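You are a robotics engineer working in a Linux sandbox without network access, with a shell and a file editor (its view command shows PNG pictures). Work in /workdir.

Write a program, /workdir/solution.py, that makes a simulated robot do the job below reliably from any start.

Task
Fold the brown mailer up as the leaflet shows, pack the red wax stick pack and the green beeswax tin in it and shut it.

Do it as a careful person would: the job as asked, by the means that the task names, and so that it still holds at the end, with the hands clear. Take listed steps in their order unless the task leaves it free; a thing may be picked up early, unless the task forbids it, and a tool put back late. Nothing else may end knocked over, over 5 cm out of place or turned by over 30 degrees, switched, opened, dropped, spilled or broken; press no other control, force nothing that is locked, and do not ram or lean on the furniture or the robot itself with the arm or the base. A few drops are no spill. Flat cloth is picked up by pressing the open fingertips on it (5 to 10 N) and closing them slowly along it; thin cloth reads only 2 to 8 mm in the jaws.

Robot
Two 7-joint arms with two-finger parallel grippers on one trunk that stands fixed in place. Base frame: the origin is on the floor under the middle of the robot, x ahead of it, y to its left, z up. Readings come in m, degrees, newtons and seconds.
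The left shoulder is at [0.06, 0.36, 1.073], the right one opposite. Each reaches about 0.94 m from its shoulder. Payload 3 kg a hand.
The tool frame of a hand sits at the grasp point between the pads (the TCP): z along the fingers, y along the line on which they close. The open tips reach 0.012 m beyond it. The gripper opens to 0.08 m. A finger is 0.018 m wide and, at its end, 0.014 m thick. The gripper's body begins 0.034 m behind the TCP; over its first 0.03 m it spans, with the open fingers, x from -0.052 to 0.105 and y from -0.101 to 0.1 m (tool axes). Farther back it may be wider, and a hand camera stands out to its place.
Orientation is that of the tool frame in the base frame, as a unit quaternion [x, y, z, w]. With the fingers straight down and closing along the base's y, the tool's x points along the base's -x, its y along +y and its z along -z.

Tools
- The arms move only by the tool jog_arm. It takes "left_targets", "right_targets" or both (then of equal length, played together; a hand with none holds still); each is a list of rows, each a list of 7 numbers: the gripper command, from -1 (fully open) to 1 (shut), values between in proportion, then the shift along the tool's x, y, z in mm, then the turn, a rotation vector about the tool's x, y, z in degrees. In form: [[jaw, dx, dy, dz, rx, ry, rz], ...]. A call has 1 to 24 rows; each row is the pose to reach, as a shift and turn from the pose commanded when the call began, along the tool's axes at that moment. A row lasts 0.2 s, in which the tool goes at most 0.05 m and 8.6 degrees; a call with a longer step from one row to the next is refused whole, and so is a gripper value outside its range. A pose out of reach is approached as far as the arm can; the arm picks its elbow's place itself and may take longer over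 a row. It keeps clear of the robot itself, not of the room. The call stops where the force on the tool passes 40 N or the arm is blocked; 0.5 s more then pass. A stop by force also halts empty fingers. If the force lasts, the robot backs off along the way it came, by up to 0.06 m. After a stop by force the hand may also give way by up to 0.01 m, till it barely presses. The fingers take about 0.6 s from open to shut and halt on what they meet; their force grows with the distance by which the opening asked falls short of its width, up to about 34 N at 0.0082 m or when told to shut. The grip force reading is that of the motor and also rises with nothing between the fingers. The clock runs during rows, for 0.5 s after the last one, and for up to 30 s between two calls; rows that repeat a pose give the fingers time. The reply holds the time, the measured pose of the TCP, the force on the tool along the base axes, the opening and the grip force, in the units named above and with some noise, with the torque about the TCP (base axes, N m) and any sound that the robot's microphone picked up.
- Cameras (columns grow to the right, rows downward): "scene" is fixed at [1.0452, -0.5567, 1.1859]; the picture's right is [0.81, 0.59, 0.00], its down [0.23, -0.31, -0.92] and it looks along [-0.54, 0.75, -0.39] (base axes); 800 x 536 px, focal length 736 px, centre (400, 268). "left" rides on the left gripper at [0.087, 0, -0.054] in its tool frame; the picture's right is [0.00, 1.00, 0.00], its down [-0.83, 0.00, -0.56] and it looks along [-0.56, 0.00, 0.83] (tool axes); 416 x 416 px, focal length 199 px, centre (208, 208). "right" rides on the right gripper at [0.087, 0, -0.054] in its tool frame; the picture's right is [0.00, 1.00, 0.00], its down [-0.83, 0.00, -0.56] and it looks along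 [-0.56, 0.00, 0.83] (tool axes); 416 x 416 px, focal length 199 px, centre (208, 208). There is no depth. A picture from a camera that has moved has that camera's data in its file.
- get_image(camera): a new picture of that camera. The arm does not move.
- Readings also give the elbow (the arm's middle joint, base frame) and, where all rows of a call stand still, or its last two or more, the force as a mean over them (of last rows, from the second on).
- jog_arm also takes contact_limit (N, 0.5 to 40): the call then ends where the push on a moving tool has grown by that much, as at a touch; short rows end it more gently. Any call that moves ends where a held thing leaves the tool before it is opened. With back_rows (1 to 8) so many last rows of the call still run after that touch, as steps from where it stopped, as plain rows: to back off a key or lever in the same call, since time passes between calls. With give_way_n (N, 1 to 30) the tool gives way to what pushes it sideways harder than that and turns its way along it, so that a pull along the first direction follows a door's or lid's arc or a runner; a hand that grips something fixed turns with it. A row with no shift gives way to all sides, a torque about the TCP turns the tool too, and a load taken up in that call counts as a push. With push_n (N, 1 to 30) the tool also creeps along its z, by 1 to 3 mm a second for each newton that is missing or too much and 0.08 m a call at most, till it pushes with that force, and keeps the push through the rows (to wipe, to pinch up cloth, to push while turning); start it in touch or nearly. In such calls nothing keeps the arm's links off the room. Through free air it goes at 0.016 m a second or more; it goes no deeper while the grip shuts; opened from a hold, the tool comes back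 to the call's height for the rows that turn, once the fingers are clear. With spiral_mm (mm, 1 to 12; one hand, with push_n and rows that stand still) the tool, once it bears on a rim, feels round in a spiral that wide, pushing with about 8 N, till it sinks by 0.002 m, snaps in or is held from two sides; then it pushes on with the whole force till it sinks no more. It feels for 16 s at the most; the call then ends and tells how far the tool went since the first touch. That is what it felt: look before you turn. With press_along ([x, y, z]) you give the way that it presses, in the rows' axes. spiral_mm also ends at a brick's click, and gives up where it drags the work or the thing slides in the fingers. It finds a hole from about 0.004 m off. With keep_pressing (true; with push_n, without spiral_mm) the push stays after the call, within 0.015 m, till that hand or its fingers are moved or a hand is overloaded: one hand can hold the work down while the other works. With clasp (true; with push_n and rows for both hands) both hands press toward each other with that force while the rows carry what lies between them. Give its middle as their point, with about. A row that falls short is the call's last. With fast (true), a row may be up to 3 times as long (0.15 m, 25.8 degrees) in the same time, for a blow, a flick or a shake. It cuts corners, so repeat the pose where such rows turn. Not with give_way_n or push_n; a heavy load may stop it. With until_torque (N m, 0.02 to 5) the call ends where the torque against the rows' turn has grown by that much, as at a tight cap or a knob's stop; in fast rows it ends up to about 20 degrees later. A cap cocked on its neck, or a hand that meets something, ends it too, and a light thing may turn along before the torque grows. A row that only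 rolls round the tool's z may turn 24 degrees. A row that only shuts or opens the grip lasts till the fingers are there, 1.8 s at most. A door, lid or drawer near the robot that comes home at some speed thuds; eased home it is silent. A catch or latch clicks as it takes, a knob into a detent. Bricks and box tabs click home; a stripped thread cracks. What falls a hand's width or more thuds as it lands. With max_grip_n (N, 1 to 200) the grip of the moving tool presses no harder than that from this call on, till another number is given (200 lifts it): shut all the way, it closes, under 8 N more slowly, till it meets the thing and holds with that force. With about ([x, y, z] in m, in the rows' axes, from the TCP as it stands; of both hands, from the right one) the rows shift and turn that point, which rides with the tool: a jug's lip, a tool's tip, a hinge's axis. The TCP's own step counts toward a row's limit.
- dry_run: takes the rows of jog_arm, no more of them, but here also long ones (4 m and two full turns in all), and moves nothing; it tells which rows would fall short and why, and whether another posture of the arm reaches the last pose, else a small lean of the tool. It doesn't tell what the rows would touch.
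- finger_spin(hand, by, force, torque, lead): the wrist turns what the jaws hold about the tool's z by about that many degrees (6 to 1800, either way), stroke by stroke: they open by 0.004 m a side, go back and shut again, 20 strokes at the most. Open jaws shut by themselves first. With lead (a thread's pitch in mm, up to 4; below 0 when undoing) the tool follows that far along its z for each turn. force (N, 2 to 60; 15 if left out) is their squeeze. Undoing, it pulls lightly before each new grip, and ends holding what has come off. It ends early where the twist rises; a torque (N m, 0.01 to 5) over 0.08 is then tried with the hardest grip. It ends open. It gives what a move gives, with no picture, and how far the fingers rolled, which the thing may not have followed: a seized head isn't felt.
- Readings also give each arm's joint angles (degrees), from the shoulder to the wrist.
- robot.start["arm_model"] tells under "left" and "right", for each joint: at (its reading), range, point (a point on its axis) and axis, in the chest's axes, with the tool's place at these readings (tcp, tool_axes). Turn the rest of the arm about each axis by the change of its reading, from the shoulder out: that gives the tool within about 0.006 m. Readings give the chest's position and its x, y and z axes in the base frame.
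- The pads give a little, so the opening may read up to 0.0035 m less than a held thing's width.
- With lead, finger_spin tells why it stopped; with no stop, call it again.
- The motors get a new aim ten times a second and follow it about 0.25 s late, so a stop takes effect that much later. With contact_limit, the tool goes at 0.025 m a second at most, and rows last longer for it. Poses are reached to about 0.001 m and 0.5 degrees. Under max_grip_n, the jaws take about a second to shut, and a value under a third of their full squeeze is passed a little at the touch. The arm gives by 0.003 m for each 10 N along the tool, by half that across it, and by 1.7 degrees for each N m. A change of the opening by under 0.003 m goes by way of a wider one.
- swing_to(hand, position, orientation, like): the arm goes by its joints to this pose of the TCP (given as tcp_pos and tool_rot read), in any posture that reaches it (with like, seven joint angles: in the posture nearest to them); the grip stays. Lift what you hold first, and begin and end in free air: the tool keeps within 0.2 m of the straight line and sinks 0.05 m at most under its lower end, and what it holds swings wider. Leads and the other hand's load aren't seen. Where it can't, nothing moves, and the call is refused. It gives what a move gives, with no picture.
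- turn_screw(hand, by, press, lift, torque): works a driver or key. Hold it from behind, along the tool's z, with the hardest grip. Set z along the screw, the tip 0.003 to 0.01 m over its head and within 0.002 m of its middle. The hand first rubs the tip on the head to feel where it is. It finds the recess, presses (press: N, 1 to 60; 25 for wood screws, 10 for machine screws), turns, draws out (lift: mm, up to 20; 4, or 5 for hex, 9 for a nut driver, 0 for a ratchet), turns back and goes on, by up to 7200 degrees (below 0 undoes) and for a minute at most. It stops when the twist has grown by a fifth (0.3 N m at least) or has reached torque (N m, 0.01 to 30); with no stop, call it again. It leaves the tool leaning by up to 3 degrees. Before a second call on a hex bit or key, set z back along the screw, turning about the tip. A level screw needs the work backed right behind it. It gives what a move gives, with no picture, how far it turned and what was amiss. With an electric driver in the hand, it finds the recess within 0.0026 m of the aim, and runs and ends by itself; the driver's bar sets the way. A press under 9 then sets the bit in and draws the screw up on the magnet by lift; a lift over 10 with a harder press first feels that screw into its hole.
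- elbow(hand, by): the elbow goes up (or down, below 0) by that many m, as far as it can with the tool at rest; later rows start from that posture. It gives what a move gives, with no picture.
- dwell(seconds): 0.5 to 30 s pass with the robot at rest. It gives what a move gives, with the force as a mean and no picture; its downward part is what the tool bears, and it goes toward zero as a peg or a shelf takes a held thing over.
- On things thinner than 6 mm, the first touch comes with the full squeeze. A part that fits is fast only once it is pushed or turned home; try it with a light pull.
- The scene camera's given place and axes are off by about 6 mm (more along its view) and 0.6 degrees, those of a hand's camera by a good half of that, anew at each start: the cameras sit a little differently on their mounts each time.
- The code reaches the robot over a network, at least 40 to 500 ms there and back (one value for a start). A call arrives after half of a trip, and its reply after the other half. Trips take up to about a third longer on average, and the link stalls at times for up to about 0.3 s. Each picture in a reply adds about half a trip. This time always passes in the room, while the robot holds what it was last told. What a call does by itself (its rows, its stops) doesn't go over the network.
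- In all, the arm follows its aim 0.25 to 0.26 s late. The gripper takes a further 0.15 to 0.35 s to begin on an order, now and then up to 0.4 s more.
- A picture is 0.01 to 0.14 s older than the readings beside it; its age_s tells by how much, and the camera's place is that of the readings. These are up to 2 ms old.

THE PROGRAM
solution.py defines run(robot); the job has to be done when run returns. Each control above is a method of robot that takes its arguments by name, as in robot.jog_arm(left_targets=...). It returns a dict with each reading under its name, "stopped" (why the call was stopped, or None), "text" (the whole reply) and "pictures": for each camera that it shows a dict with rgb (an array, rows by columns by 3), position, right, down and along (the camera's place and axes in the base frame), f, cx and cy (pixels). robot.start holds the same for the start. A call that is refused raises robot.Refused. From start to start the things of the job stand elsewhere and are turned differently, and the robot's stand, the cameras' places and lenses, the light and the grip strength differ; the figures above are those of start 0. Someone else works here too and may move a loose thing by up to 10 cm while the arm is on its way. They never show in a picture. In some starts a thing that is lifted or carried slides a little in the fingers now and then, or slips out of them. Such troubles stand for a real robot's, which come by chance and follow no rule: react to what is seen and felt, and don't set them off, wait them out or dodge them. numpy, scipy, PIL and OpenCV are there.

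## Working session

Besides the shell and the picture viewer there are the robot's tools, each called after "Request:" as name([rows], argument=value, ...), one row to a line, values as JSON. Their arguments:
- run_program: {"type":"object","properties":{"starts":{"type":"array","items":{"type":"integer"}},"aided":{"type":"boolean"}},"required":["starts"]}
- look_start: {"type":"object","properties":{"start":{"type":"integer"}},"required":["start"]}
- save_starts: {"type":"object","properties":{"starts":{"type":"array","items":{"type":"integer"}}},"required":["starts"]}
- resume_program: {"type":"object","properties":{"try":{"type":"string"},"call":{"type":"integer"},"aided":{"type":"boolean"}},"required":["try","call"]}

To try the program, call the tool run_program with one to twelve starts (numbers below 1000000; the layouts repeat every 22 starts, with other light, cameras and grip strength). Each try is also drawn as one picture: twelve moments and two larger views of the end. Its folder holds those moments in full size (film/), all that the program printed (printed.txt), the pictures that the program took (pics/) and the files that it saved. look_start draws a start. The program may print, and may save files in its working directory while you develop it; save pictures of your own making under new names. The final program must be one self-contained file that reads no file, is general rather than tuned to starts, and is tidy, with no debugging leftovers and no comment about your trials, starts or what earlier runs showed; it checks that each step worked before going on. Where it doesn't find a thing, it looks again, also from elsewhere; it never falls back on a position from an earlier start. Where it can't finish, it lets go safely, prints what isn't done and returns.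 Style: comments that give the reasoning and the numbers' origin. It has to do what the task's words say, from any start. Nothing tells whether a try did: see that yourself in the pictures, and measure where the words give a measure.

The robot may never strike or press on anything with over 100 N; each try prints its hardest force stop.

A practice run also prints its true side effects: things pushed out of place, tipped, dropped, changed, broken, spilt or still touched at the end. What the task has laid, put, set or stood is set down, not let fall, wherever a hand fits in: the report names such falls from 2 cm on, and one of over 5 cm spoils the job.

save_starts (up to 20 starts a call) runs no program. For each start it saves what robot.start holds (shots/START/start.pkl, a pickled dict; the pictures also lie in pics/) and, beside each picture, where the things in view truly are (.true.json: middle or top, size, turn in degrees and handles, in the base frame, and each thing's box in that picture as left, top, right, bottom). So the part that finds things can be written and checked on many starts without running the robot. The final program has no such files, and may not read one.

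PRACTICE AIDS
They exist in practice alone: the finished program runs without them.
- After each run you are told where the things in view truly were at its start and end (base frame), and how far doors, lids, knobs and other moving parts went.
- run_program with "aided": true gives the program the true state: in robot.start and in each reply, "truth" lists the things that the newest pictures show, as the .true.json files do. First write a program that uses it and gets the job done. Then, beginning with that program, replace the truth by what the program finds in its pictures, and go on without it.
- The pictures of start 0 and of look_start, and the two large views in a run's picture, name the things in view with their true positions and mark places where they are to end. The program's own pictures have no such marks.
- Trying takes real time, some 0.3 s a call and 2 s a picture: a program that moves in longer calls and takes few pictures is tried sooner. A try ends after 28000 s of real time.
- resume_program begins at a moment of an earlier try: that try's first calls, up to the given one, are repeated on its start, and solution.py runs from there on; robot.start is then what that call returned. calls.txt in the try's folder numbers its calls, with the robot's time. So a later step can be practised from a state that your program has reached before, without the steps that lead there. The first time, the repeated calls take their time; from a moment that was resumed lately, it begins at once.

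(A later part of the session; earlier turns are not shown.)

View /tmp/m0.png

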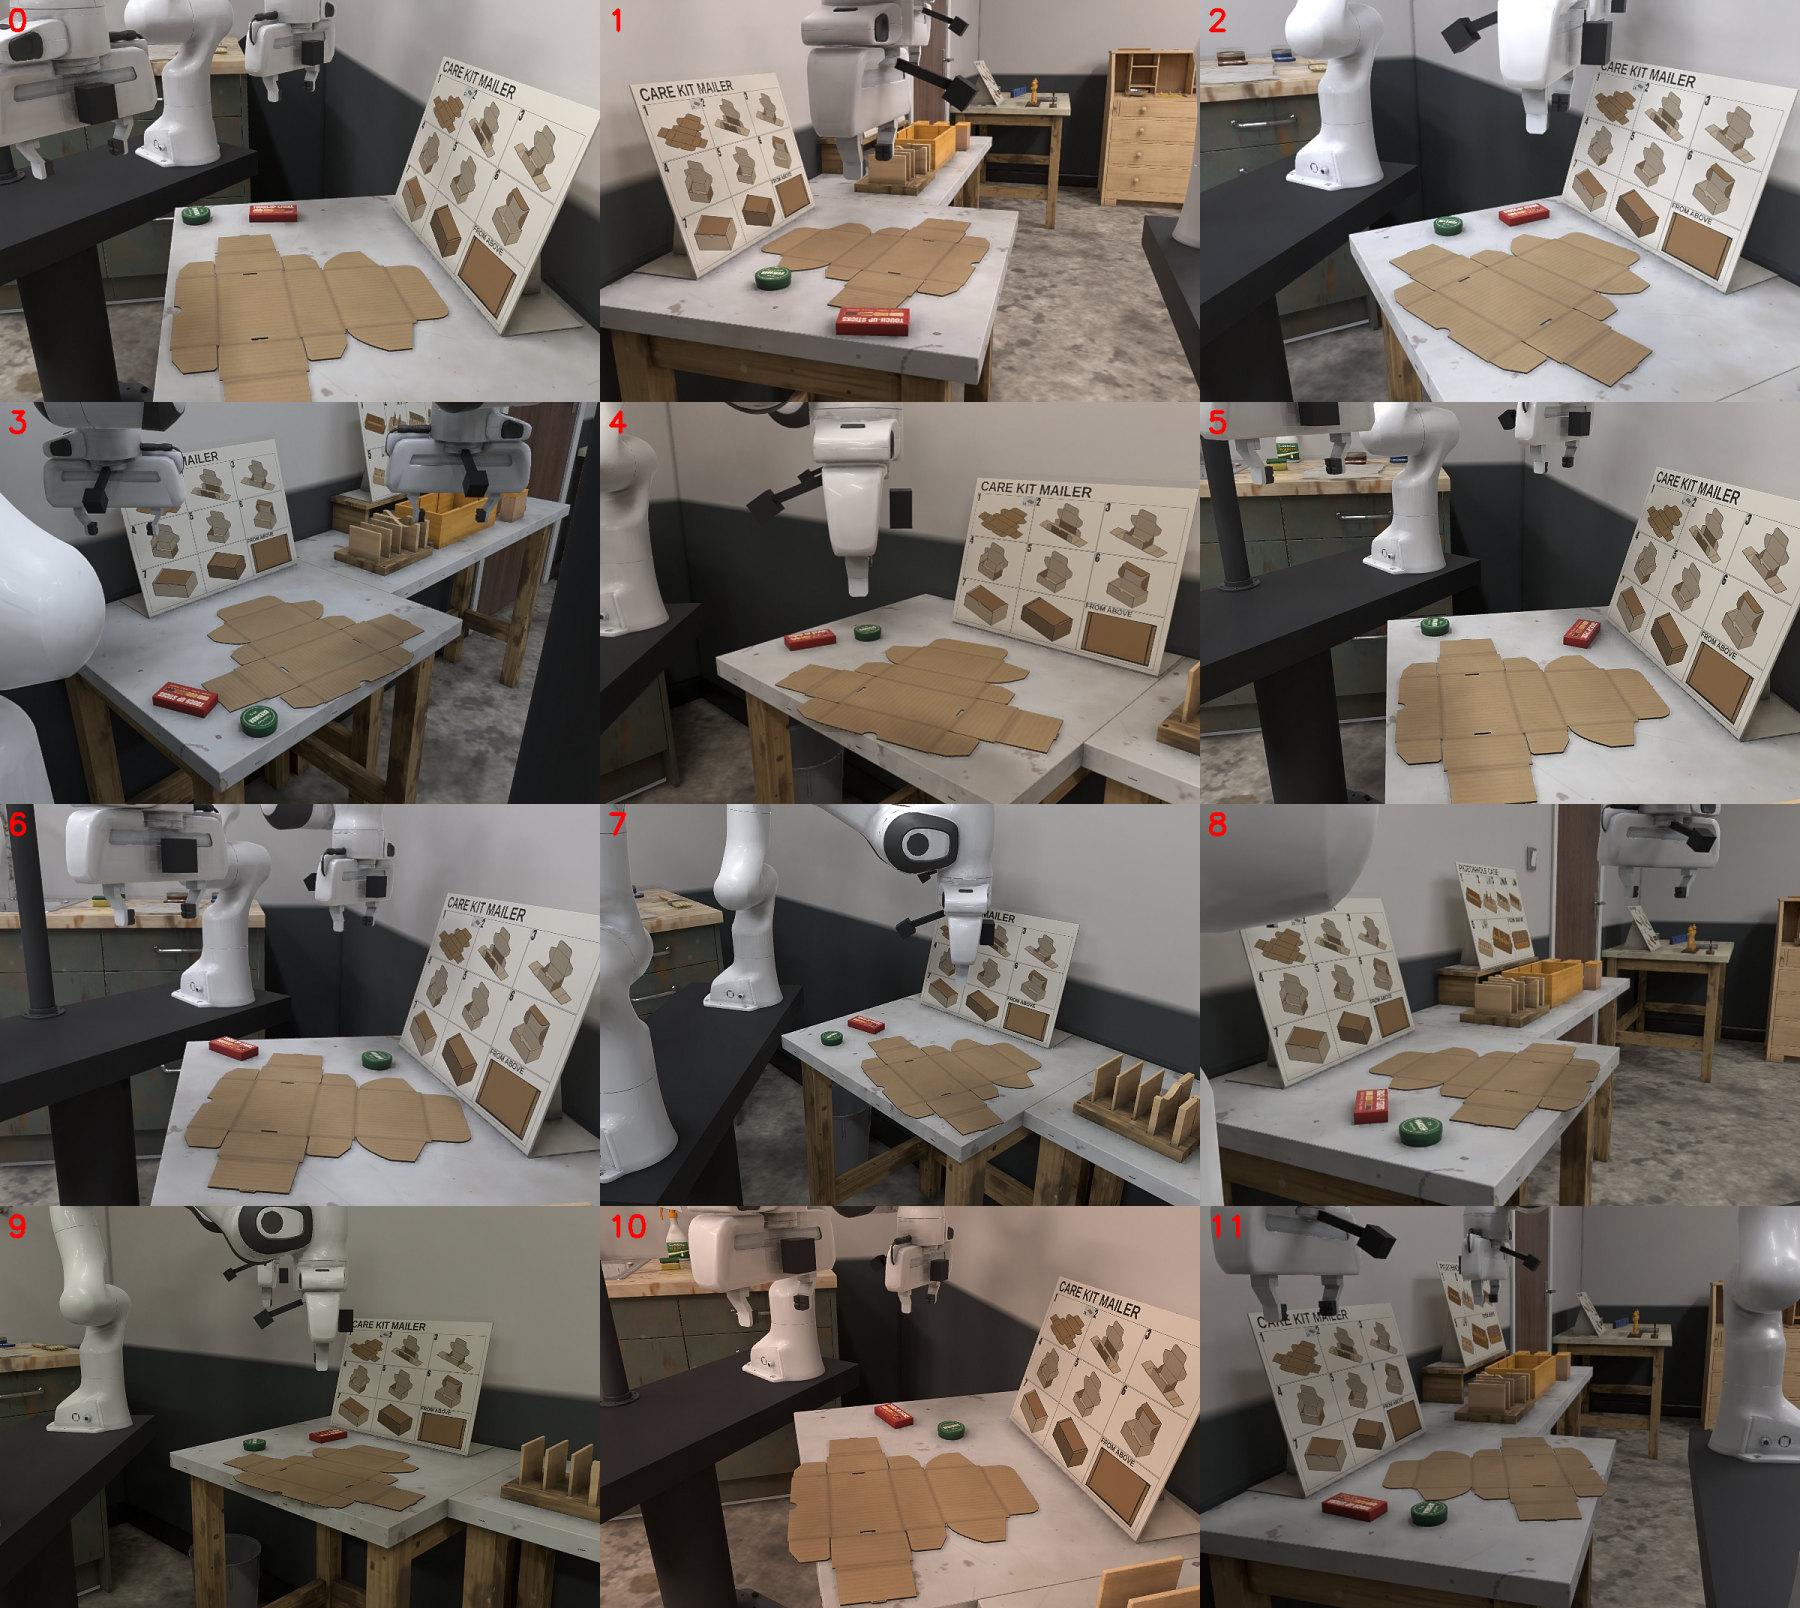

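View /tmp/m1.png

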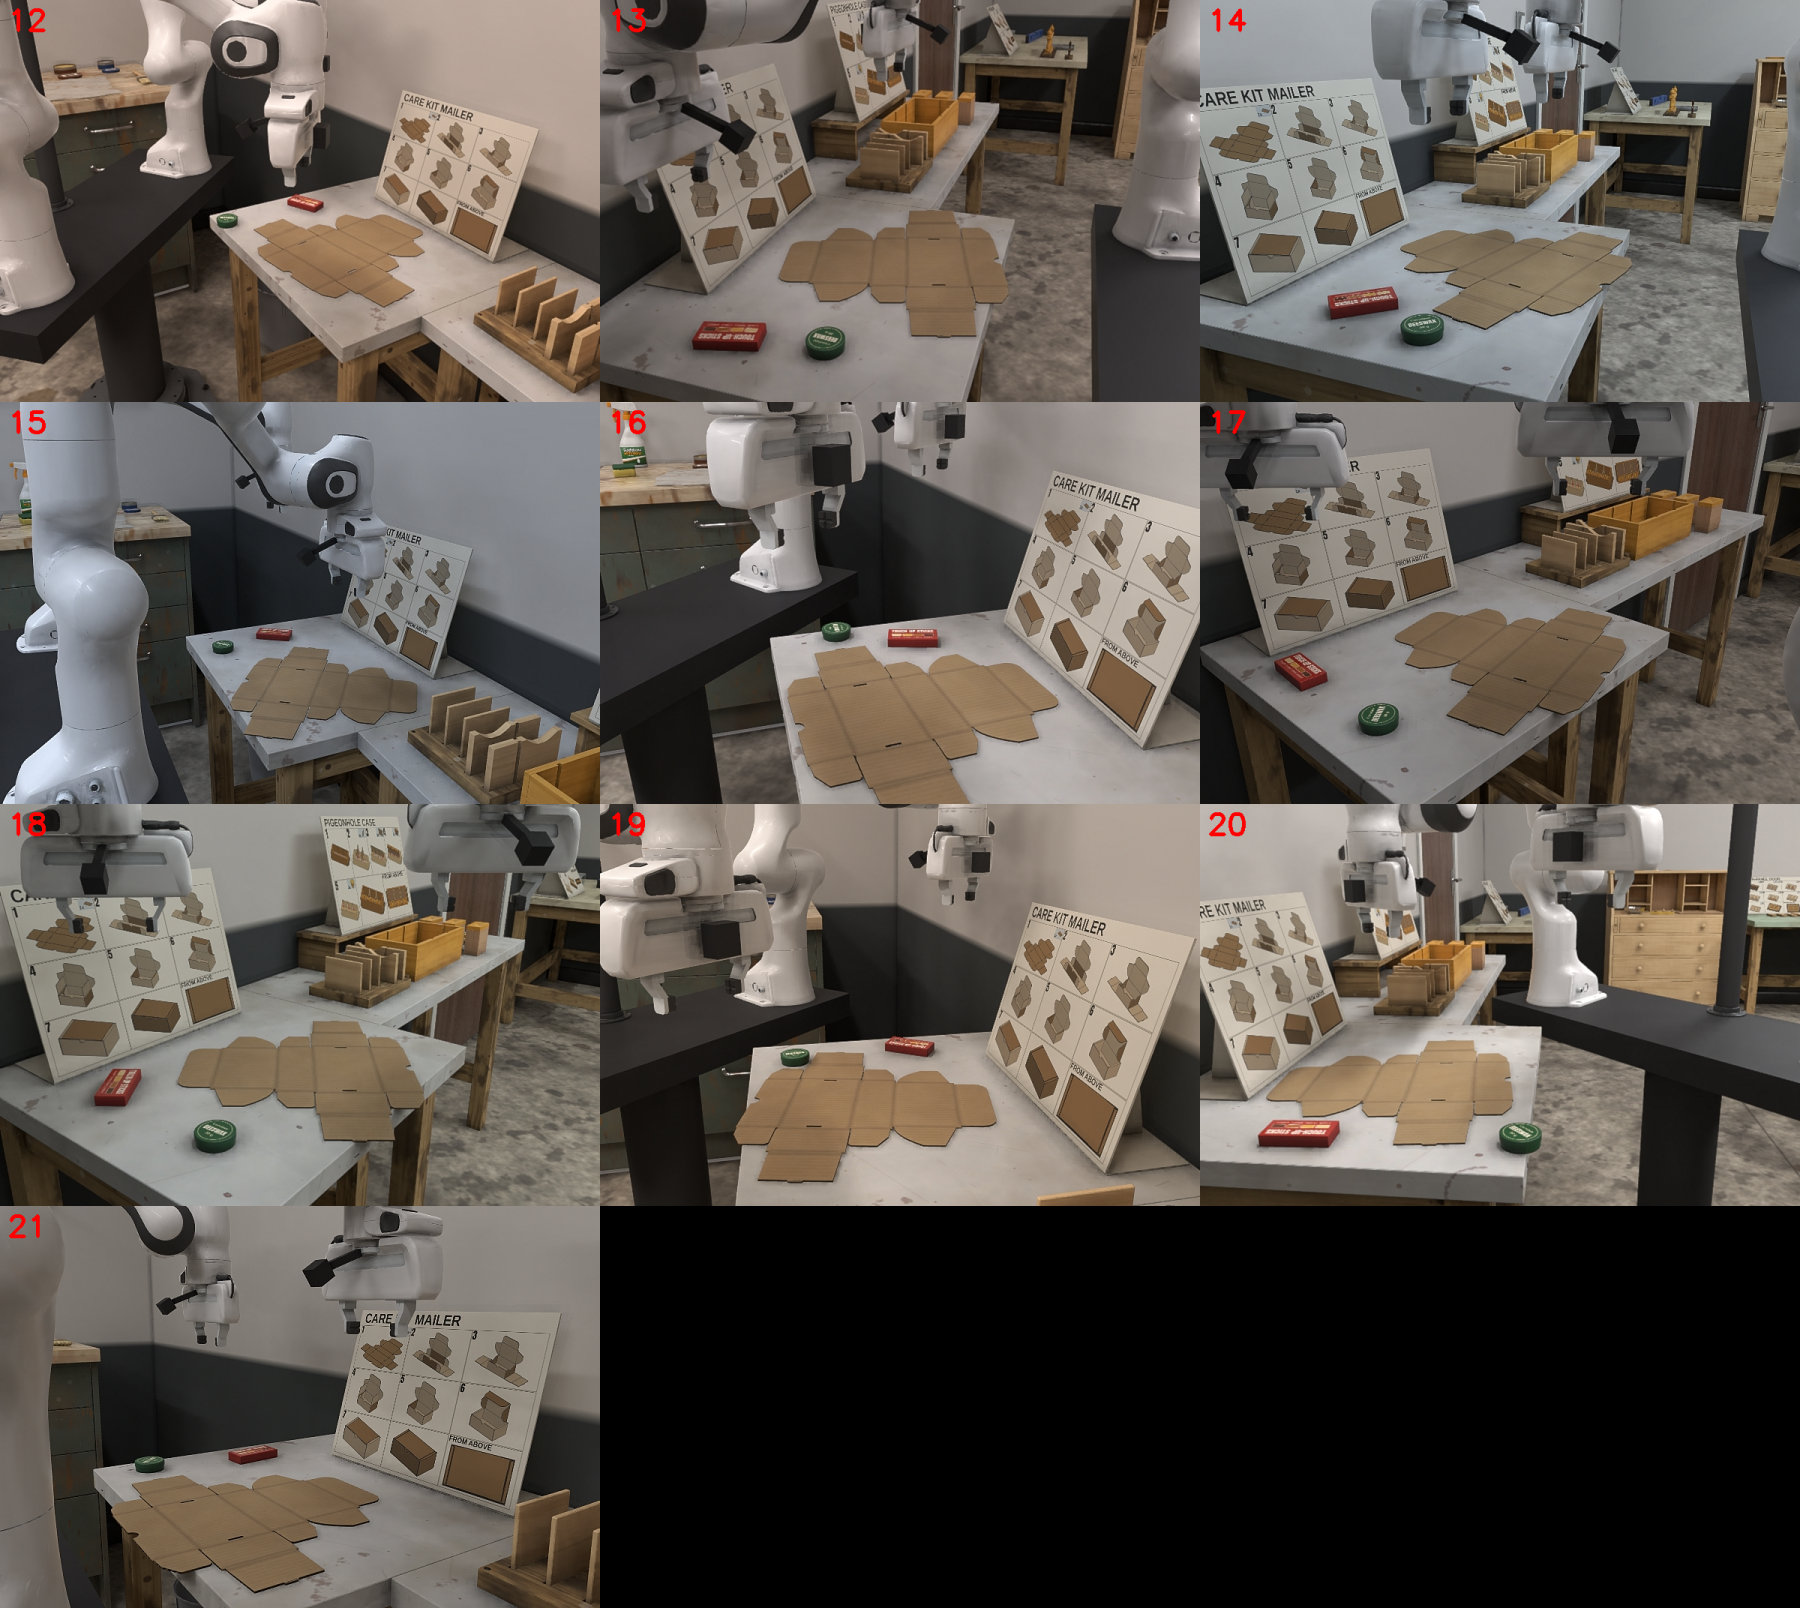

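```bash
cd /workdir; python3 -c "
import cv2,numpy as np
im=cv2.imread('shots/14/pics/000_scene.png')[100:410,0:290]
cv2.imwrite('/tmp/a.png',cv2.resize(im,None,fx=4,fy=4,interpolation=cv2.INTER_CUBIC))
"
python3 - <<'E'
import json,numpy as np
th={}
for i in [21,1]:
  th={}
  for c in ['scene','left','right']:
    for t in json.load(open(f'/workdir/shots/{i}/pics/000_{c}.true.json'))['things']: th[t['name']]=t
  m=th['brown mailer']; a=np.radians(m['yaw']); R=np.array([[np.cos(a),np.sin(a),0],[-np.sin(a),np.cos(a),0],[0,0,1]])
  f=lambda p:np.round(R@(np.array(p)-m['centre'])*1000,1)
  for n,t in th.items():
    if 'moves' in t: print(n,'c',f(t['centre']),'piv',f(t['pivot']),'ax',np.round(R@t['axis'],2),[f(h) for h in t.get('handles',[])],t['shut_open'])
E
```

```text
brown mailer right lid wing c [ 99. 162.   0.] piv [ 77. 161.   0.] ax [-0. -1.  0.] [array([121., 172.,   0.])] [90.0, 0.0]
brown mailer right back ear c [108.  81.   0.] piv [85. 83.  0.] ax [-0. -1.  0.] [array([125.,  77.,   0.])] [90.0, 0.0]
brown mailer lid c [  0. 162.   0.] piv [  0. 112.   0.] ax [ 1. -0.  0.] [] [90.0, 0.0]
brown mailer tuck flap c [  0. 239.   0.] piv [  0. 212.   0.] ax [ 1. -0.  0.] [array([  0., 258.,   0.])] [90.0, 0.0]
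brown mailer back wall c [ 0. 82.  0.] piv [ 0. 51.  0.] ax [ 1. -0.  0.] [] [90.0, 0.0]
brown mailer right outer wall c [119.  -0.   0.] piv [89. -0.  0.] ax [-0. -1.  0.] [] [90.0, 0.0]
brown mailer right wall top c [153.  -0.   0.] piv [150.  -0.   0.] ax [-0. -1.  0.] [] [90.0, 0.0]
brown mailer right inner wall c [186.  -0.   0.] piv [157.  -0.   0.] ax [-0. -1.  0.] [array([209.,  -0.,   0.])] [90.0, 0.0]
brown mailer left inner wall c [-185.   -1.    0.] piv [-156.   -1.    0.] ax [0. 1. 0.] [array([-208.,   -1.,    0.])] [90.0, 0.0]
brown mailer left lid wing c [-99. 162.   0.] piv [-77. 160.   0.] ax [0. 1. 0.] [array([-121.,  172.,    0.])] [90.0, 0.0]
brown mailer left inner wall c [-186.    -0.4    0. ] piv [-155.8   -0.3    0. ] ax [-0.  1.  0.] [array([-208.1,   -0.8,    0. ])] [90.0, 0.0]
brown mailer left wall top c [-152.8    0.     0. ] piv [-149.8   -0.7    0. ] ax [-0.  1.  0.] [] [90.0, 0.0]
brown mailer right back ear c [107.2  80.6   0. ] piv [84.8 83.3  0. ] ax [ 0. -1.  0.] [array([123.6,  77.3,   0. ])] [90.0, 0.0]
brown mailer left front ear c [-107.2  -80.6    0. ] piv [-84.9 -82.3   0. ] ax [-0.  1.  0.] [array([-124.7,  -76.5,    0. ])] [90.0, 0.0]
brown mailer left outer wall c [-119.6   -0.5    0. ] piv [-88.5  -0.2   0. ] ax [-0.  1.  0.] [] [90.0, 0.0]
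brown mailer right outer wall c [118.6   0.4   0. ] piv [88.5  0.2  0. ] ax [ 0. -1.  0.] [] [90.0, 0.0]
brown mailer right wall top c [152.7   1.    0. ] piv [148.8   0.6   0. ] ax [ 0. -1.  0.] [] [90.0, 0.0]
brown mailer right inner wall c [186.    0.4   0. ] piv [155.8   0.3   0. ] ax [ 0. -1.  0.] [array([208.1,   0.8,   0. ])] [90.0, 0.0]
brown mailer right lid wing c [ 98.5 163.2   0. ] piv [ 76.6 160.9   0. ] ax [ 0. -1.  0.] [array([120.5, 173.5,   0. ])] [90.0, 0.0]
brown mailer back wall c [-0.6 82.4  0. ] piv [-0.5 52.2  0. ] ax [1. 0. 0.] [] [90.0, 0.0]
brown mailer right front ear c [108.  -80.2   0. ] piv [ 85.1 -82.6   0. ] ax [ 0. -1.  0.] [array([124.7, -76.4,   0. ])] [90.0, 0.0]
brown mailer left back ear c [-108.    80.2    0. ] piv [-85.1  82.6   0. ] ax [-0.  1.  0.] [array([-124.7,   76.4,    0. ])] [90.0, 0.0]
```

View /tmp/a.png

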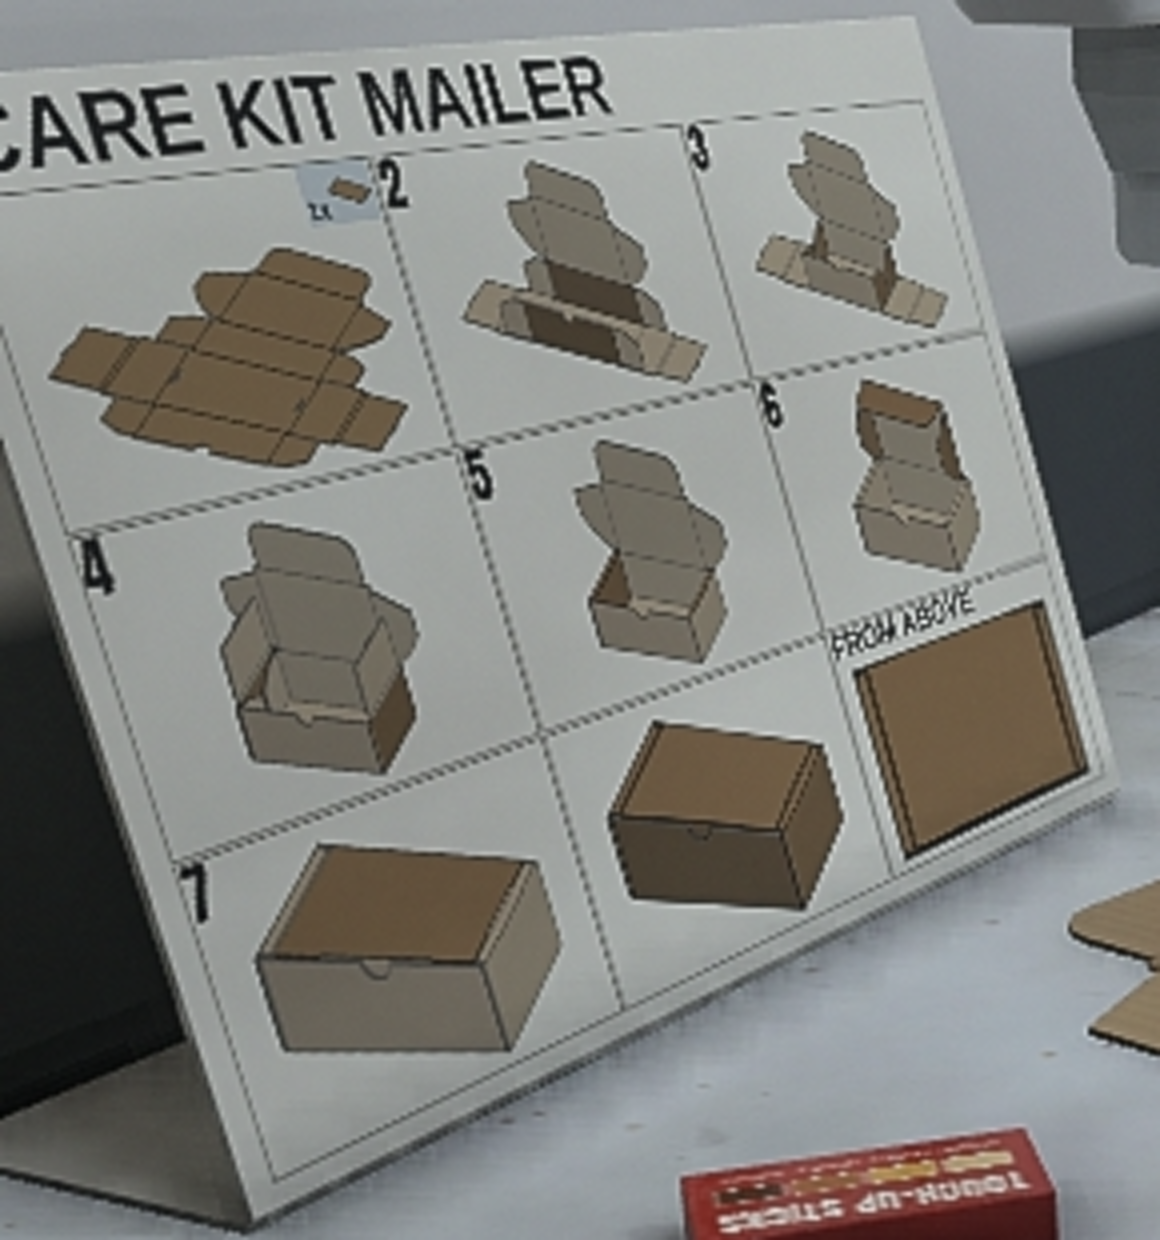

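```bash
mkdir -p /workdir/dev && cd /workdir/dev && cat > lib0.py <<'E'
import numpy as np, time, json, pickle, os
from scipy.spatial.transform import Rotation as Rot
import cv2
np.set_printoptions(precision=3, suppress=True, linewidth=160)
A=np.array
def T(p=(0,0,0),R=None):
    M=np.eye(4); M[:3,3]=p
    if R is not None: M[:3,:3]=R
    return M
def rot(axis,deg):
    a=A(axis,float); return Rot.from_rotvec(a/np.linalg.norm(a)*np.radians(deg)).as_matrix()
def axes(z,x):
    z=A(z,float); z/=np.linalg.norm(z); x=A(x,float); x=x-z*(x@z); x/=np.linalg.norm(x)
    return np.column_stack([x,np.cross(z,x),z])
def inv(M):
    return T(-M[:3,:3].T@M[:3,3],M[:3,:3].T)
def lerp(a,b,s):
    return T(a[:3,3]*(1-s)+b[:3,3]*s,a[:3,:3]@Rot.from_rotvec(s*Rot.from_matrix(a[:3,:3].T@b[:3,:3]).as_rotvec()).as_matrix())
def gap(a,b):
    return np.linalg.norm(a[:3,3]-b[:3,3]),np.degrees(Rot.from_matrix(a[:3,:3].T@b[:3,:3]).magnitude())
H=('left','right')
class Rig:
    def __init__(s,robot):
        s.r=robot; s.last=robot.start; s.things={}; s.pics={}; s.n=0
        s.take(robot.start)
        s.cmd={h:s.pose(h) for h in H}
        s.jaw={h:float(np.clip(1-s.last[h+'_gripper_width']/0.04,-1,1)) for h in H}
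        for h in H:
            if s.jaw[h]>0.95: s.jaw[h]=1
    def take(s,rep):
        s.last={**s.last,**rep}
        tr=rep.get('truth')
        if tr:
            for t in (tr['things'] if isinstance(tr,dict) else tr):
                t=dict(t); t['t']=rep.get('t'); s.things[t['name']]=t
        return rep
    def pose(s,h):
        return T(s.last[h+'_tcp_pos'],Rot.from_quat(s.last[h+'_tool_rot']).as_matrix())
    def force(s,h): return A(s.last[h+'_ft_force'])
    def move(s,left=None,right=None,step=0.04,turn=8,jaw=None,hold=0,**kw):
        """left/right: pose or list of poses (same number of waypoints)"""
        W={h:([w] if isinstance(w,np.ndarray) else list(w)) for h,w in zip(H,(left,right)) if w is not None}
        if jaw is not None:
            for h in W: s.jaw[h]=jaw[h] if isinstance(jaw,dict) else jaw
        rows={h:[] for h in W}; cur={h:s.cmd[h] for h in W}
        N=max(len(w) for w in W.values())
        for i in range(N):
            tg={h:W[h][min(i,len(W[h])-1)] for h in W}
            n=max(1,*[int(np.ceil(max(gap(cur[h],tg[h])[0]/step,gap(cur[h],tg[h])[1]/turn)-1e-6)) for h in W])
            for h in W:
                rows[h]+=[lerp(cur[h],tg[h],(k+1)/n) for k in range(n)]; cur[h]=tg[h]
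        for h in W: rows[h]+=[rows[h][-1]]*hold
        n=len(rows[h]); i=0
        while i<n:
            args={}; k=min(20,n-i) if n-i>24 else n-i
            for h in W:
                out=[]
                for M in rows[h][i:i+k]:
                    D=inv(s.cmd[h])@M
                    out.append([float(s.jaw[h]),*map(float,D[:3,3]*1000),*map(float,np.degrees(Rot.from_matrix(D[:3,:3]).as_rotvec()))])
                args[h+'_targets']=out
            rep=s.take(s.r.jog_arm(**args,**kw)); s.n+=1
            for h in W: s.cmd[h]=rows[h][i+k-1]
            if rep['stopped'] or 'push_n' in kw:
                if rep['stopped']: print('  stopped:',rep['stopped'])
                for h in W: s.cmd[h]=s.pose(h)
                return rep
            i+=k
        for h in W:
            d,a=gap(s.cmd[h],s.pose(h))
            if d>0.004 or a>2.5: print('  short',h,round(d*1000,1),round(a,1))
        return rep
    def look(s,cam,name=None):
        rep=s.take(s.r.get_image(camera=cam)); s.n+=1; p=rep['pictures'][cam]
        if name: pickle.dump((p,s.things),open(name+'.pkl','wb'))
        return p
    def box(s):
        m=s.things['brown mailer']; c=A(m['centre']); 
        return T([c[0],c[1],0.74],rot([0,0,1],m['yaw']))
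    def angles(s):
        ab=lambda n:''.join(w[0] for w in n.split()[2:]).upper() if len(n.split())>3 else n.split()[2]
        m=s.things['brown mailer']
        return ' '.join(f"{ab(n)}={t['now']:.0f}{'' if t['t']==s.last['t'] else '?'}" for n,t in sorted(s.things.items()) if 'now' in t and abs(t['now'])>0.4)+f" | {m['centre']} {m['yaw']} tilt {m['tilt']}"
E
cat > e1.py <<'E'
def run(robot):
    print(os.getcwd(), os.path.exists('/workdir/dev/lib0.py'))
    g=Rig(robot); B=g.box()
    print(type(robot.start['truth']), [a for a in dir(robot) if not a.startswith('_')])
    def cam_pose(pos,along,down):
        C=T([0.087,0,-0.054],np.column_stack([[0,1,0],[-0.8265,0,-0.563],[-0.563,0,0.8265]]))
        al=A(along,float); al/=np.linalg.norm(al); d=A(down,float); d=d-al*(d@al); d/=np.linalg.norm(d)
        return T(pos,np.column_stack([np.cross(d,al),d,al]))@inv(C)
    t0=time.time()
    rep=g.move(left=T([0.45,0.35,1.05],g.cmd['left'][:3,:3]),right=B@cam_pose([0,0.07,0.28],[0,0,-1],[0,1,0]))
    print(rep['text']); print(rep.keys(), rep['pictures'].keys(), time.time()-t0)
    g.look('right','top0')
    for i,(x,y) in enumerate([(0.1,0.0),(0.1,0.17),(-0.1,0.17),(-0.1,0.0),(0,-0.03)]):
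        g.move(right=B@cam_pose([x,y,0.15],[0,0,-1],[0,1,0]))
        g.look('right',f'top{i+1}')
    print(g.last['text'])
    g.move(right=B@cam_pose([0,0.13,0.24],[0,1,-0.45],[0,0.45,1]) if False else B@cam_pose([0,0.05,0.24],[0,1,-0.9],[0,1,0.9]))
    g.look('right','leaf')
    # touch base
    g.move(right=B@T([0,0,0.04],axes([0,0,-1],[0,-1,0])),jaw=1)
    rep=g.move(right=B@T([0,0,0.0],axes([0,0,-1],[0,-1,0])),contact_limit=3)
    print(rep['text'])
    rep=g.move(right=g.cmd['right'],hold=3); print(rep['text'])
    g.look('scene','s1'); g.look('right','r1')
    print(g.angles())
E
cat > mk.sh <<'E'
#!/bin/bash
cd /workdir/dev; cat "$@" > /workdir/solution.py; python3 -m py_compile /workdir/solution.py
E
chmod +x mk.sh; ./mk.sh lib0.py e1.py
```

```text
(no output)
```

Request:
run_program(starts=[1], aided=true)

```text
start 1: the program ran to its end; ended at 20 s after 19 calls; force stops 0; side effects: kit box right inner is still touched; picture: runs/003_start1/film.png
truly, at the start (base frame, m): brown mailer middle [0.573, -0.139, 0.741], turned -96.0 degrees; red wax stick pack middle [0.559, 0.112, 0.748], turned 13.0 degrees; brown mailer inside top [0.577, -0.139, 0.743], turned -96.0 degrees; green beeswax tin middle [0.748, 0.023, 0.749], turned -171.0 degrees; brown mailer left inner wall middle [0.592, 0.046, 0.741], turned to -0.0 degrees (shut 90.0, open 0.0); brown mailer left wall top middle [0.589, 0.013, 0.741], turned to -0.0 degrees (shut 90.0, open 0.0); brown mailer right back ear middle [0.642, -0.254, 0.741], turned to 0.0 degrees (shut 90.0, open 0.0); brown mailer left front ear middle [0.504, -0.024, 0.741], turned to -0.0 degrees (shut 90.0, open 0.0); brown mailer left outer wall middle [0.585, -0.02, 0.741], turned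 to -0.0 degrees (shut 90.0, open 0.0); brown mailer right outer wall middle [0.561, -0.257, 0.741], turned to -0.0 degrees (shut 90.0, open 0.0); brown mailer right wall top middle [0.558, -0.291, 0.741], turned to -0.0 degrees (shut 90.0, open 0.0); brown mailer right inner wall middle [0.554, -0.324, 0.741], turned to -0.0 degrees (shut 90.0, open 0.0); brown mailer right lid wing middle [0.725, -0.254, 0.741], turned to 0.0 degrees (shut 90.0, open 0.0); brown mailer back wall middle [0.655, -0.147, 0.741], turned to -0.0 degrees (shut 90.0, open 0.0); brown mailer right front ear middle [0.482, -0.238, 0.741], turned to -0.0 degrees (shut 90.0, open 0.0); brown mailer left back ear middle [0.664, -0.04, 0.741], turned to 0.0 degrees (shut 90.0, open 0.0)
truly, at the end (base frame, m): brown mailer middle [0.573, -0.139, 0.742], turned -96.0 degrees; red wax stick pack middle [0.559, 0.112, 0.748], turned 13.0 degrees; brown mailer inside top [0.577, -0.139, 0.743], turned -96.0 degrees; green beeswax tin middle [0.748, 0.023, 0.749], turned -171.0 degrees; brown mailer right inner wall middle [0.554, -0.324, 0.742], turned to 0.3 degrees (shut 90.0, open 0.0); brown mailer right wall top middle [0.558, -0.291, 0.742], turned to -0.4 degrees (shut 90.0, open 0.0); brown mailer right outer wall middle [0.561, -0.257, 0.742], turned to 0.0 degrees (shut 90.0, open 0.0); brown mailer right front ear middle [0.482, -0.238, 0.742], turned to -0.0 degrees (shut 90.0, open 0.0); brown mailer right back ear middle [0.642, -0.254, 0.742], turned to -0.0 degrees (shut 90.0, open 0.0); brown mailer front wall middle [0.492, -0.13, 0.742], turned to 0.2 degrees (shut 90.0, open 0.0); brown mailer back wall middle [0.655, -0.147, 0.742], turned to -0.1 degrees (shut 90.0, open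 0.0); brown mailer right lid wing middle [0.725, -0.254, 0.742], turned to -0.0 degrees (shut 90.0, open 0.0); brown mailer lid middle [0.735, -0.155, 0.742], turned to 0.0 degrees (shut 90.0, open 0.0); brown mailer left front ear middle [0.504, -0.024, 0.742], turned to 0.0 degrees (shut 90.0, open 0.0); brown mailer left outer wall middle [0.585, -0.02, 0.742], turned to 0.0 degrees (shut 90.0, open 0.0); brown mailer left back ear middle [0.664, -0.04, 0.742], turned to -0.0 degrees (shut 90.0, open 0.0)
truly, parts that move: brown mailer left inner wall turns from 90 (shut) to 0 (open) degrees: -0 at the start, -0 to -0 on the way, -0 at the end; brown mailer left wall top turns from 90 (shut) to 0 (open) degrees: -0 at the start, -0 to -0 on the way, -0 at the end; brown mailer right back ear turns from 90 (shut) to 0 (open) degrees: 0 at the start, 0 to 0 on the way, -0 at the end; brown mailer left front ear turns from 90 (shut) to 0 (open) degrees: -0 at the start, -0 to -0 on the way, 0 at the end; brown mailer left outer wall turns from 90 (shut) to 0 (open) degrees: -0 at the start, -0 to -0 on the way, 0 at the end; brown mailer right outer wall turns from 90 (shut) to 0 (open) degrees: -0 at the start, -0 to -0 on the way, 0 at the end; brown mailer right wall top turns from 90 (shut) to 0 (open) degrees: -0 at the start, -0.4 to -0 on the way, -0.4 at the end; brown mailer right inner wall turns from 90 (shut) to 0 (open) degrees: -0 at the start, -0 to 0.3 on the way, 0.3 at the end
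, 'right_tcp_pos', 'right_tool_rot', 'right_ft_force', 'right_moment', 'right_gripper_width', 'right_finger_force', 'right_joint angles', 'right_elbow', "left joints allow a turn about the tool's z of", "right joints allow a turn about the tool's z of", 'chest position', 'chest axes', 'truth', 'pictures']) dict_keys([]) 1.8184120655059814
  short right 43.8 0.0
  short right 195.3 0.1
  short right 197.1 0.2
  short right 195.6 0.1
taken
  short right 194.5 0.2
  short right 195.4 0.4
  stopped: stopped in row 1 (right hand): the force on the tool changed by as much as was asked; the commanded pose now lies on the row's line, as far along as the tool got
t: 18.5
left_tcp_pos: [0.4518, 0.3489, 1.0511]
left_tool_rot: [0.0, 1.0, 0.0, 0.0]
left_ft_force: [0.7, 0.3, 0.3]
left_moment: [-0.03, 0.0, 0.0]
left_gripper_width: 0.0803
left_finger_force: 0.0
left_joint angles: [7.0, -26.2, -5.2, 148.3, -2.7, 57.8, 3.8]
left_elbow: [-0.0019, 0.3731, 1.3941]
right_tcp_pos: [0.5037, -0.3218, 0.7552]
right_tool_rot: [0.053, 0.999, 0.001, 0.003]
right_ft_force: [-0.6, -1.5, 2.0]
right_moment: [-0.01, 0.01, 0.0]
right_gripper_width: 0.0001
right_finger_force: 18.8
right_joint angles: [1.6, 24.9, 2.2, 145.0, -5.3, 9.9, 15.0]
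right_elbow: [0.2665, -0.3492, 1.3248]
right joints allow a turn about the tool's z of: [150.0, -270.0]
chest position: [-0.0002, 0.0001, 1.0729]
chest axes: [[1.0, 0.0, 0.0001], [0.0, 1.0, 0.0], [-0.0001, 0.0, 1.0]]
stopped in row 1 (right hand): the force on the tool changed by as much as was asked; the commanded pose now lies on the row's line, as far along as the tool got
t: 19.9
left_tcp_pos: [0.4518, 0.3489, 1.0511]
left_tool_rot: [0.0, 1.0, 0.0, 0.0]
left_ft_force: [0.3, -0.9, 0.7]
left_mean force: [-0.01, -0.16, 0.01]
left_moment: [0.01, 0.0, -0.03]
left_gripper_width: 0.0803
left_finger_force: 0.1
left_joint angles: [7.0, -26.2, -5.2, 148.3, -2.7, 57.8, 3.8]
left_elbow: [-0.0019, 0.3731, 1.3941]
right_tcp_pos: [0.5037, -0.3218, 0.7552]
right_tool_rot: [0.053, 0.999, 0.001, 0.003]
right_ft_force: [-2.1, 0.3, 3.0]
right_mean force: [-0.72, -0.45, 2.88]
right_moment: [0.01, 0.03, 0.03]
right_gripper_width: 0.0001
right_finger_force: 19.0
right_joint angles: [1.6, 24.9, 2.2, 145.0, -5.3, 9.9, 15.0]
right_elbow: [0.2665, -0.3492, 1.3248]
right joints allow a turn about the tool's z of: [150.0, -270.0]
chest position: [-0.0002, 0.0001, 1.0729]
chest axes: [[1.0, 0.0, 0.0001], [0.0, 1.0, 0.0], [-0.0001, 0.0, 1.0]]
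 | [0.573, -0.139, 0.742] -96.0 tilt 0
```

```bash
cd /workdir; ls -R runs/003_start1 | head -60; head -c 2500 runs/003_start1/printed.txt; cat runs/003_start1/calls.txt | cut -c1-200
```

```text
runs/003_start1:
calls.txt
film
film.png
leaf.pkl
pics
printed.txt
r1.pkl
s1.pkl
solution.py
top0.pkl
top1.pkl
top2.pkl
top3.pkl
top4.pkl
top5.pkl

runs/003_start1/film:
00_0s.png
01_0s.png
02_5s.png
03_5s.png
04_11s.png
05_11s.png
06_16s.png
07_16s.png
08_20s.png
09_20s.png
10_20s.png
11_20s.png

runs/003_start1/pics:
000_left.json
000_left.png
000_right.json
000_right.png
000_scene.json
000_scene.png
002_right.json
002_right.png
005_right.json
005_right.png
007_right.json
007_right.png
009_right.json
009_right.png
012_right.json
012_right.png
014_right.json
014_right.png
016_right.json
016_right.png
021_scene.json
021_scene.png
022_right.json
022_right.png
/workdir/runs/003_start1 True
<class 'list'> ['Refused', 'start']
t: 2.6
left_tcp_pos: [0.4518, 0.3489, 1.0512]
left_tool_rot: [0.0, 1.0, 0.0, 0.0]
left_ft_force: [0.5, -0.3, 0.6]
left_moment: [0.02, -0.02, -0.02]
left_gripper_width: 0.0803
left_finger_force: 0.0
left_joint angles: [7.0, -26.2, -5.2, 148.3, -2.7, 57.8, 3.8]
left_elbow: [-0.0062, 0.3735, 1.3947]
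right_tcp_pos: [0.6844, -0.1491, 0.9262]
right_tool_rot: [0.05, 0.954, 0.014, -0.295]
right_ft_force: [-0.3, -0.4, 0.5]
right_moment: [-0.01, -0.01, 0.0]
right_gripper_width: 0.0802
right_finger_force: 0.2
right_joint angles: [10.6, 53.7, 7.6, 56.1, 6.6, 102.4, 22.4]
right_elbow: [0.3566, -0.2915, 1.1939]
left joints allow a turn about the tool's z of: [260.0, -170.0]
right joints allow a turn about the tool's z of: [100.0, -250.0]
chest position: [-0.0001, 0.0001, 1.0729]
chest axes: [[1.0, 0.0, 0.0], [0.0, 1.0, 0.0], [0.0, 0.0, 1.0]]
dict_keys(['stopped', 'text', 't', 'left_tcp_pos', 'left_tool_rot', 'left_ft_force', 'left_moment', 'left_gripper_width', 'left_finger_force', 'left_joint angles', 'left_elbow', 'right_tcp_pos', 'right_tool_rot', 'right_ft_force', 'right_moment', 'right_gripper_width', 'right_finger_force', 'right_joint angles', 'right_elbow', "left joints allow a turn about the tool's z of", "right joints allow a turn about the tool's z of", 'chest position', 'chest axes', 'truth', 'pictures']) dict_keys([]) 1.8184120655059814
  short right 43.8 0.0
  short right 195.3 0.1
  short right 197.1 0.2
  short right 195.6 0.1
taken
  short right 194.5 0.2
  short right 195.4 0.4
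  stopped: stopped in row 1 (right hand): the force on the tool changed by as much as was asked; the commanded pose now lies on the row's line, as far along as the tool got
t: 18.5
left_tcp_pos: [0.4518, 0.3489, 1.0511]
left_tool_rot: [0.0, 1.0, 0.0, 0.0]
left_ft_force: [0.7, 0.3, 0.3]
left_moment: [-0.03, 0.0, 0.0]
left_gripper_width: 0.0803
left_finger_force: 0.0
left_joint angles: [7.0, -26.2, -5.2, 148.3, -2.7, 57.8, 3.8]
left_elbow: [-0.0019, 0.3731, 1.3941]
right_tcp_pos: [0.5037, -0.3218, 0.7552]
right_tool_rot: [0.053, 0.999, 0.001, 0.003]
right_ft_force: [-0.6, -1.5, 2.0]
right_moment: [-0.01, 0.01, 0.0]
right_gripper_width: 0.0001
right_finger_force: 18.8
right_joint angles: [1.6, 24.9, 2.2, 145.0, -5.3, 9.9, 15.0]
right_elbow: [0.2665, -0.3492, 1.3248]
right joints allow a turn about the tool's z of: [150.0, -270.0]
chest position: [-0.0002, 0.0001, 1.0729]
chest axes: [[1.0, 0.0, 0.0001], [0.0, 1.0, 0.01 2.6 s jog_arm
2 2.7 s get_image
3 5.2 s jog_arm
4 5.3 s get_image
5 7.3 s jog_arm
6 7.4 s get_image
7 8.4 s jog_arm
8 8.6 s get_image
9 10.7 s jog_arm
10 10.8 s get_image
11 12.1 s jog_arm
12 12.2 s get_image
13 14.3 s jog_arm
14 14.5 s get_image
15 16.4 s jog_arm
16 18.5 s jog_arm
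17 19.9 s jog_arm
18 20.1 s get_image
19 20.3 s get_image
```

View /workdir/runs/003_start1/film.png

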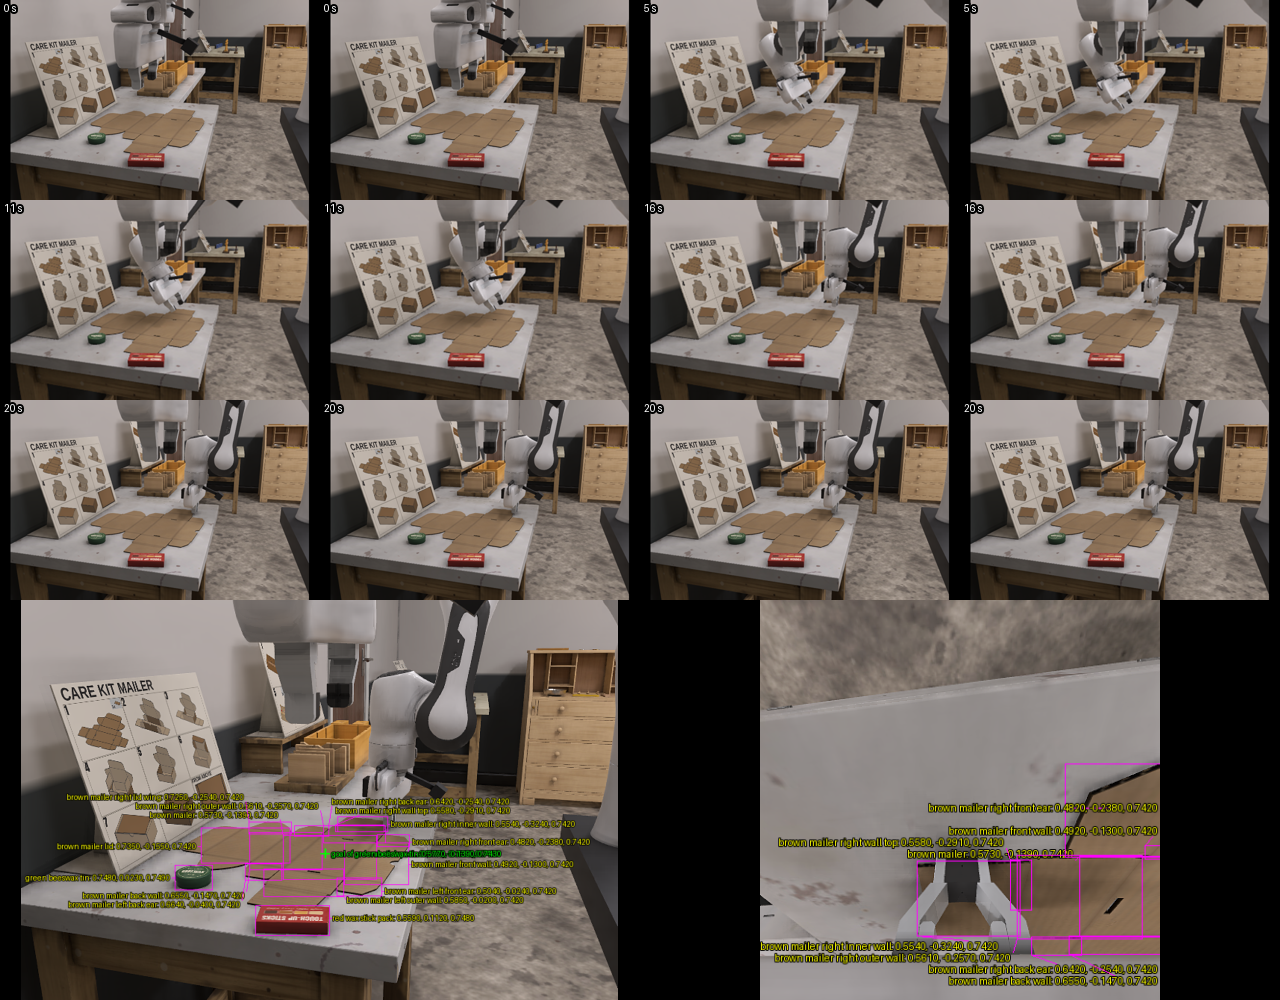

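```bash
cd /workdir/dev; cat > viz.py <<'E'
from lib0 import *
def proj(p,X):
    d=X-A(p['position']); z=d@A(p['along'])
    return np.stack([p['cx']+p['f']*(d@A(p['right']))/z,p['cy']+p['f']*(d@A(p['down']))/z],-1),z
def ortho(p,B,x0,x1,y0,y1,res,z=0.003):
    xs=np.arange(x0,x1,res); ys=np.arange(y1,y0,-res); X,Y=np.meshgrid(xs,ys)
    P=np.stack([X,Y,X*0+z],-1)@B[:3,:3].T+B[:3,3]; uv,zz=proj(p,P); uv[zz<0.01]=-10
    return cv2.remap(p['rgb'][...,::-1].copy(),uv[...,0].astype('f4')-.5,uv[...,1].astype('f4')-.5,cv2.INTER_CUBIC)
def truth(i):
    th={}
    for c in ['scene','left','right']:
        for t in json.load(open(f'/workdir/shots/{i}/pics/000_{c}.true.json'))['things']: th[t['name']]=t
    return th
def boxof(th):
    m=th['brown mailer']; return T([*m['centre'][:2],0.74],rot([0,0,1],m['yaw']))
E
python3 - <<'E'
from viz import *
p,th=pickle.load(open('../runs/003_start1/top0.pkl','rb')); B=boxof(th)
im=ortho(p,B,-.24,.24,-.14,.30,0.0004)
for x in range(-200,201,50):
    u=int((x+240)/.4); cv2.line(im,(u,0),(u,12),(0,0,255)); cv2.putText(im,str(x),(u,25),0,.4,(0,0,255))
for y in range(-100,300,50):
    v=int((300-y)/.4); cv2.line(im,(0,v),(12,v),(0,0,255)); cv2.putText(im,str(y),(14,v),0,.4,(0,0,255))
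cv2.imwrite('/tmp/a.png',im)
E
```

```text
(no output)
```

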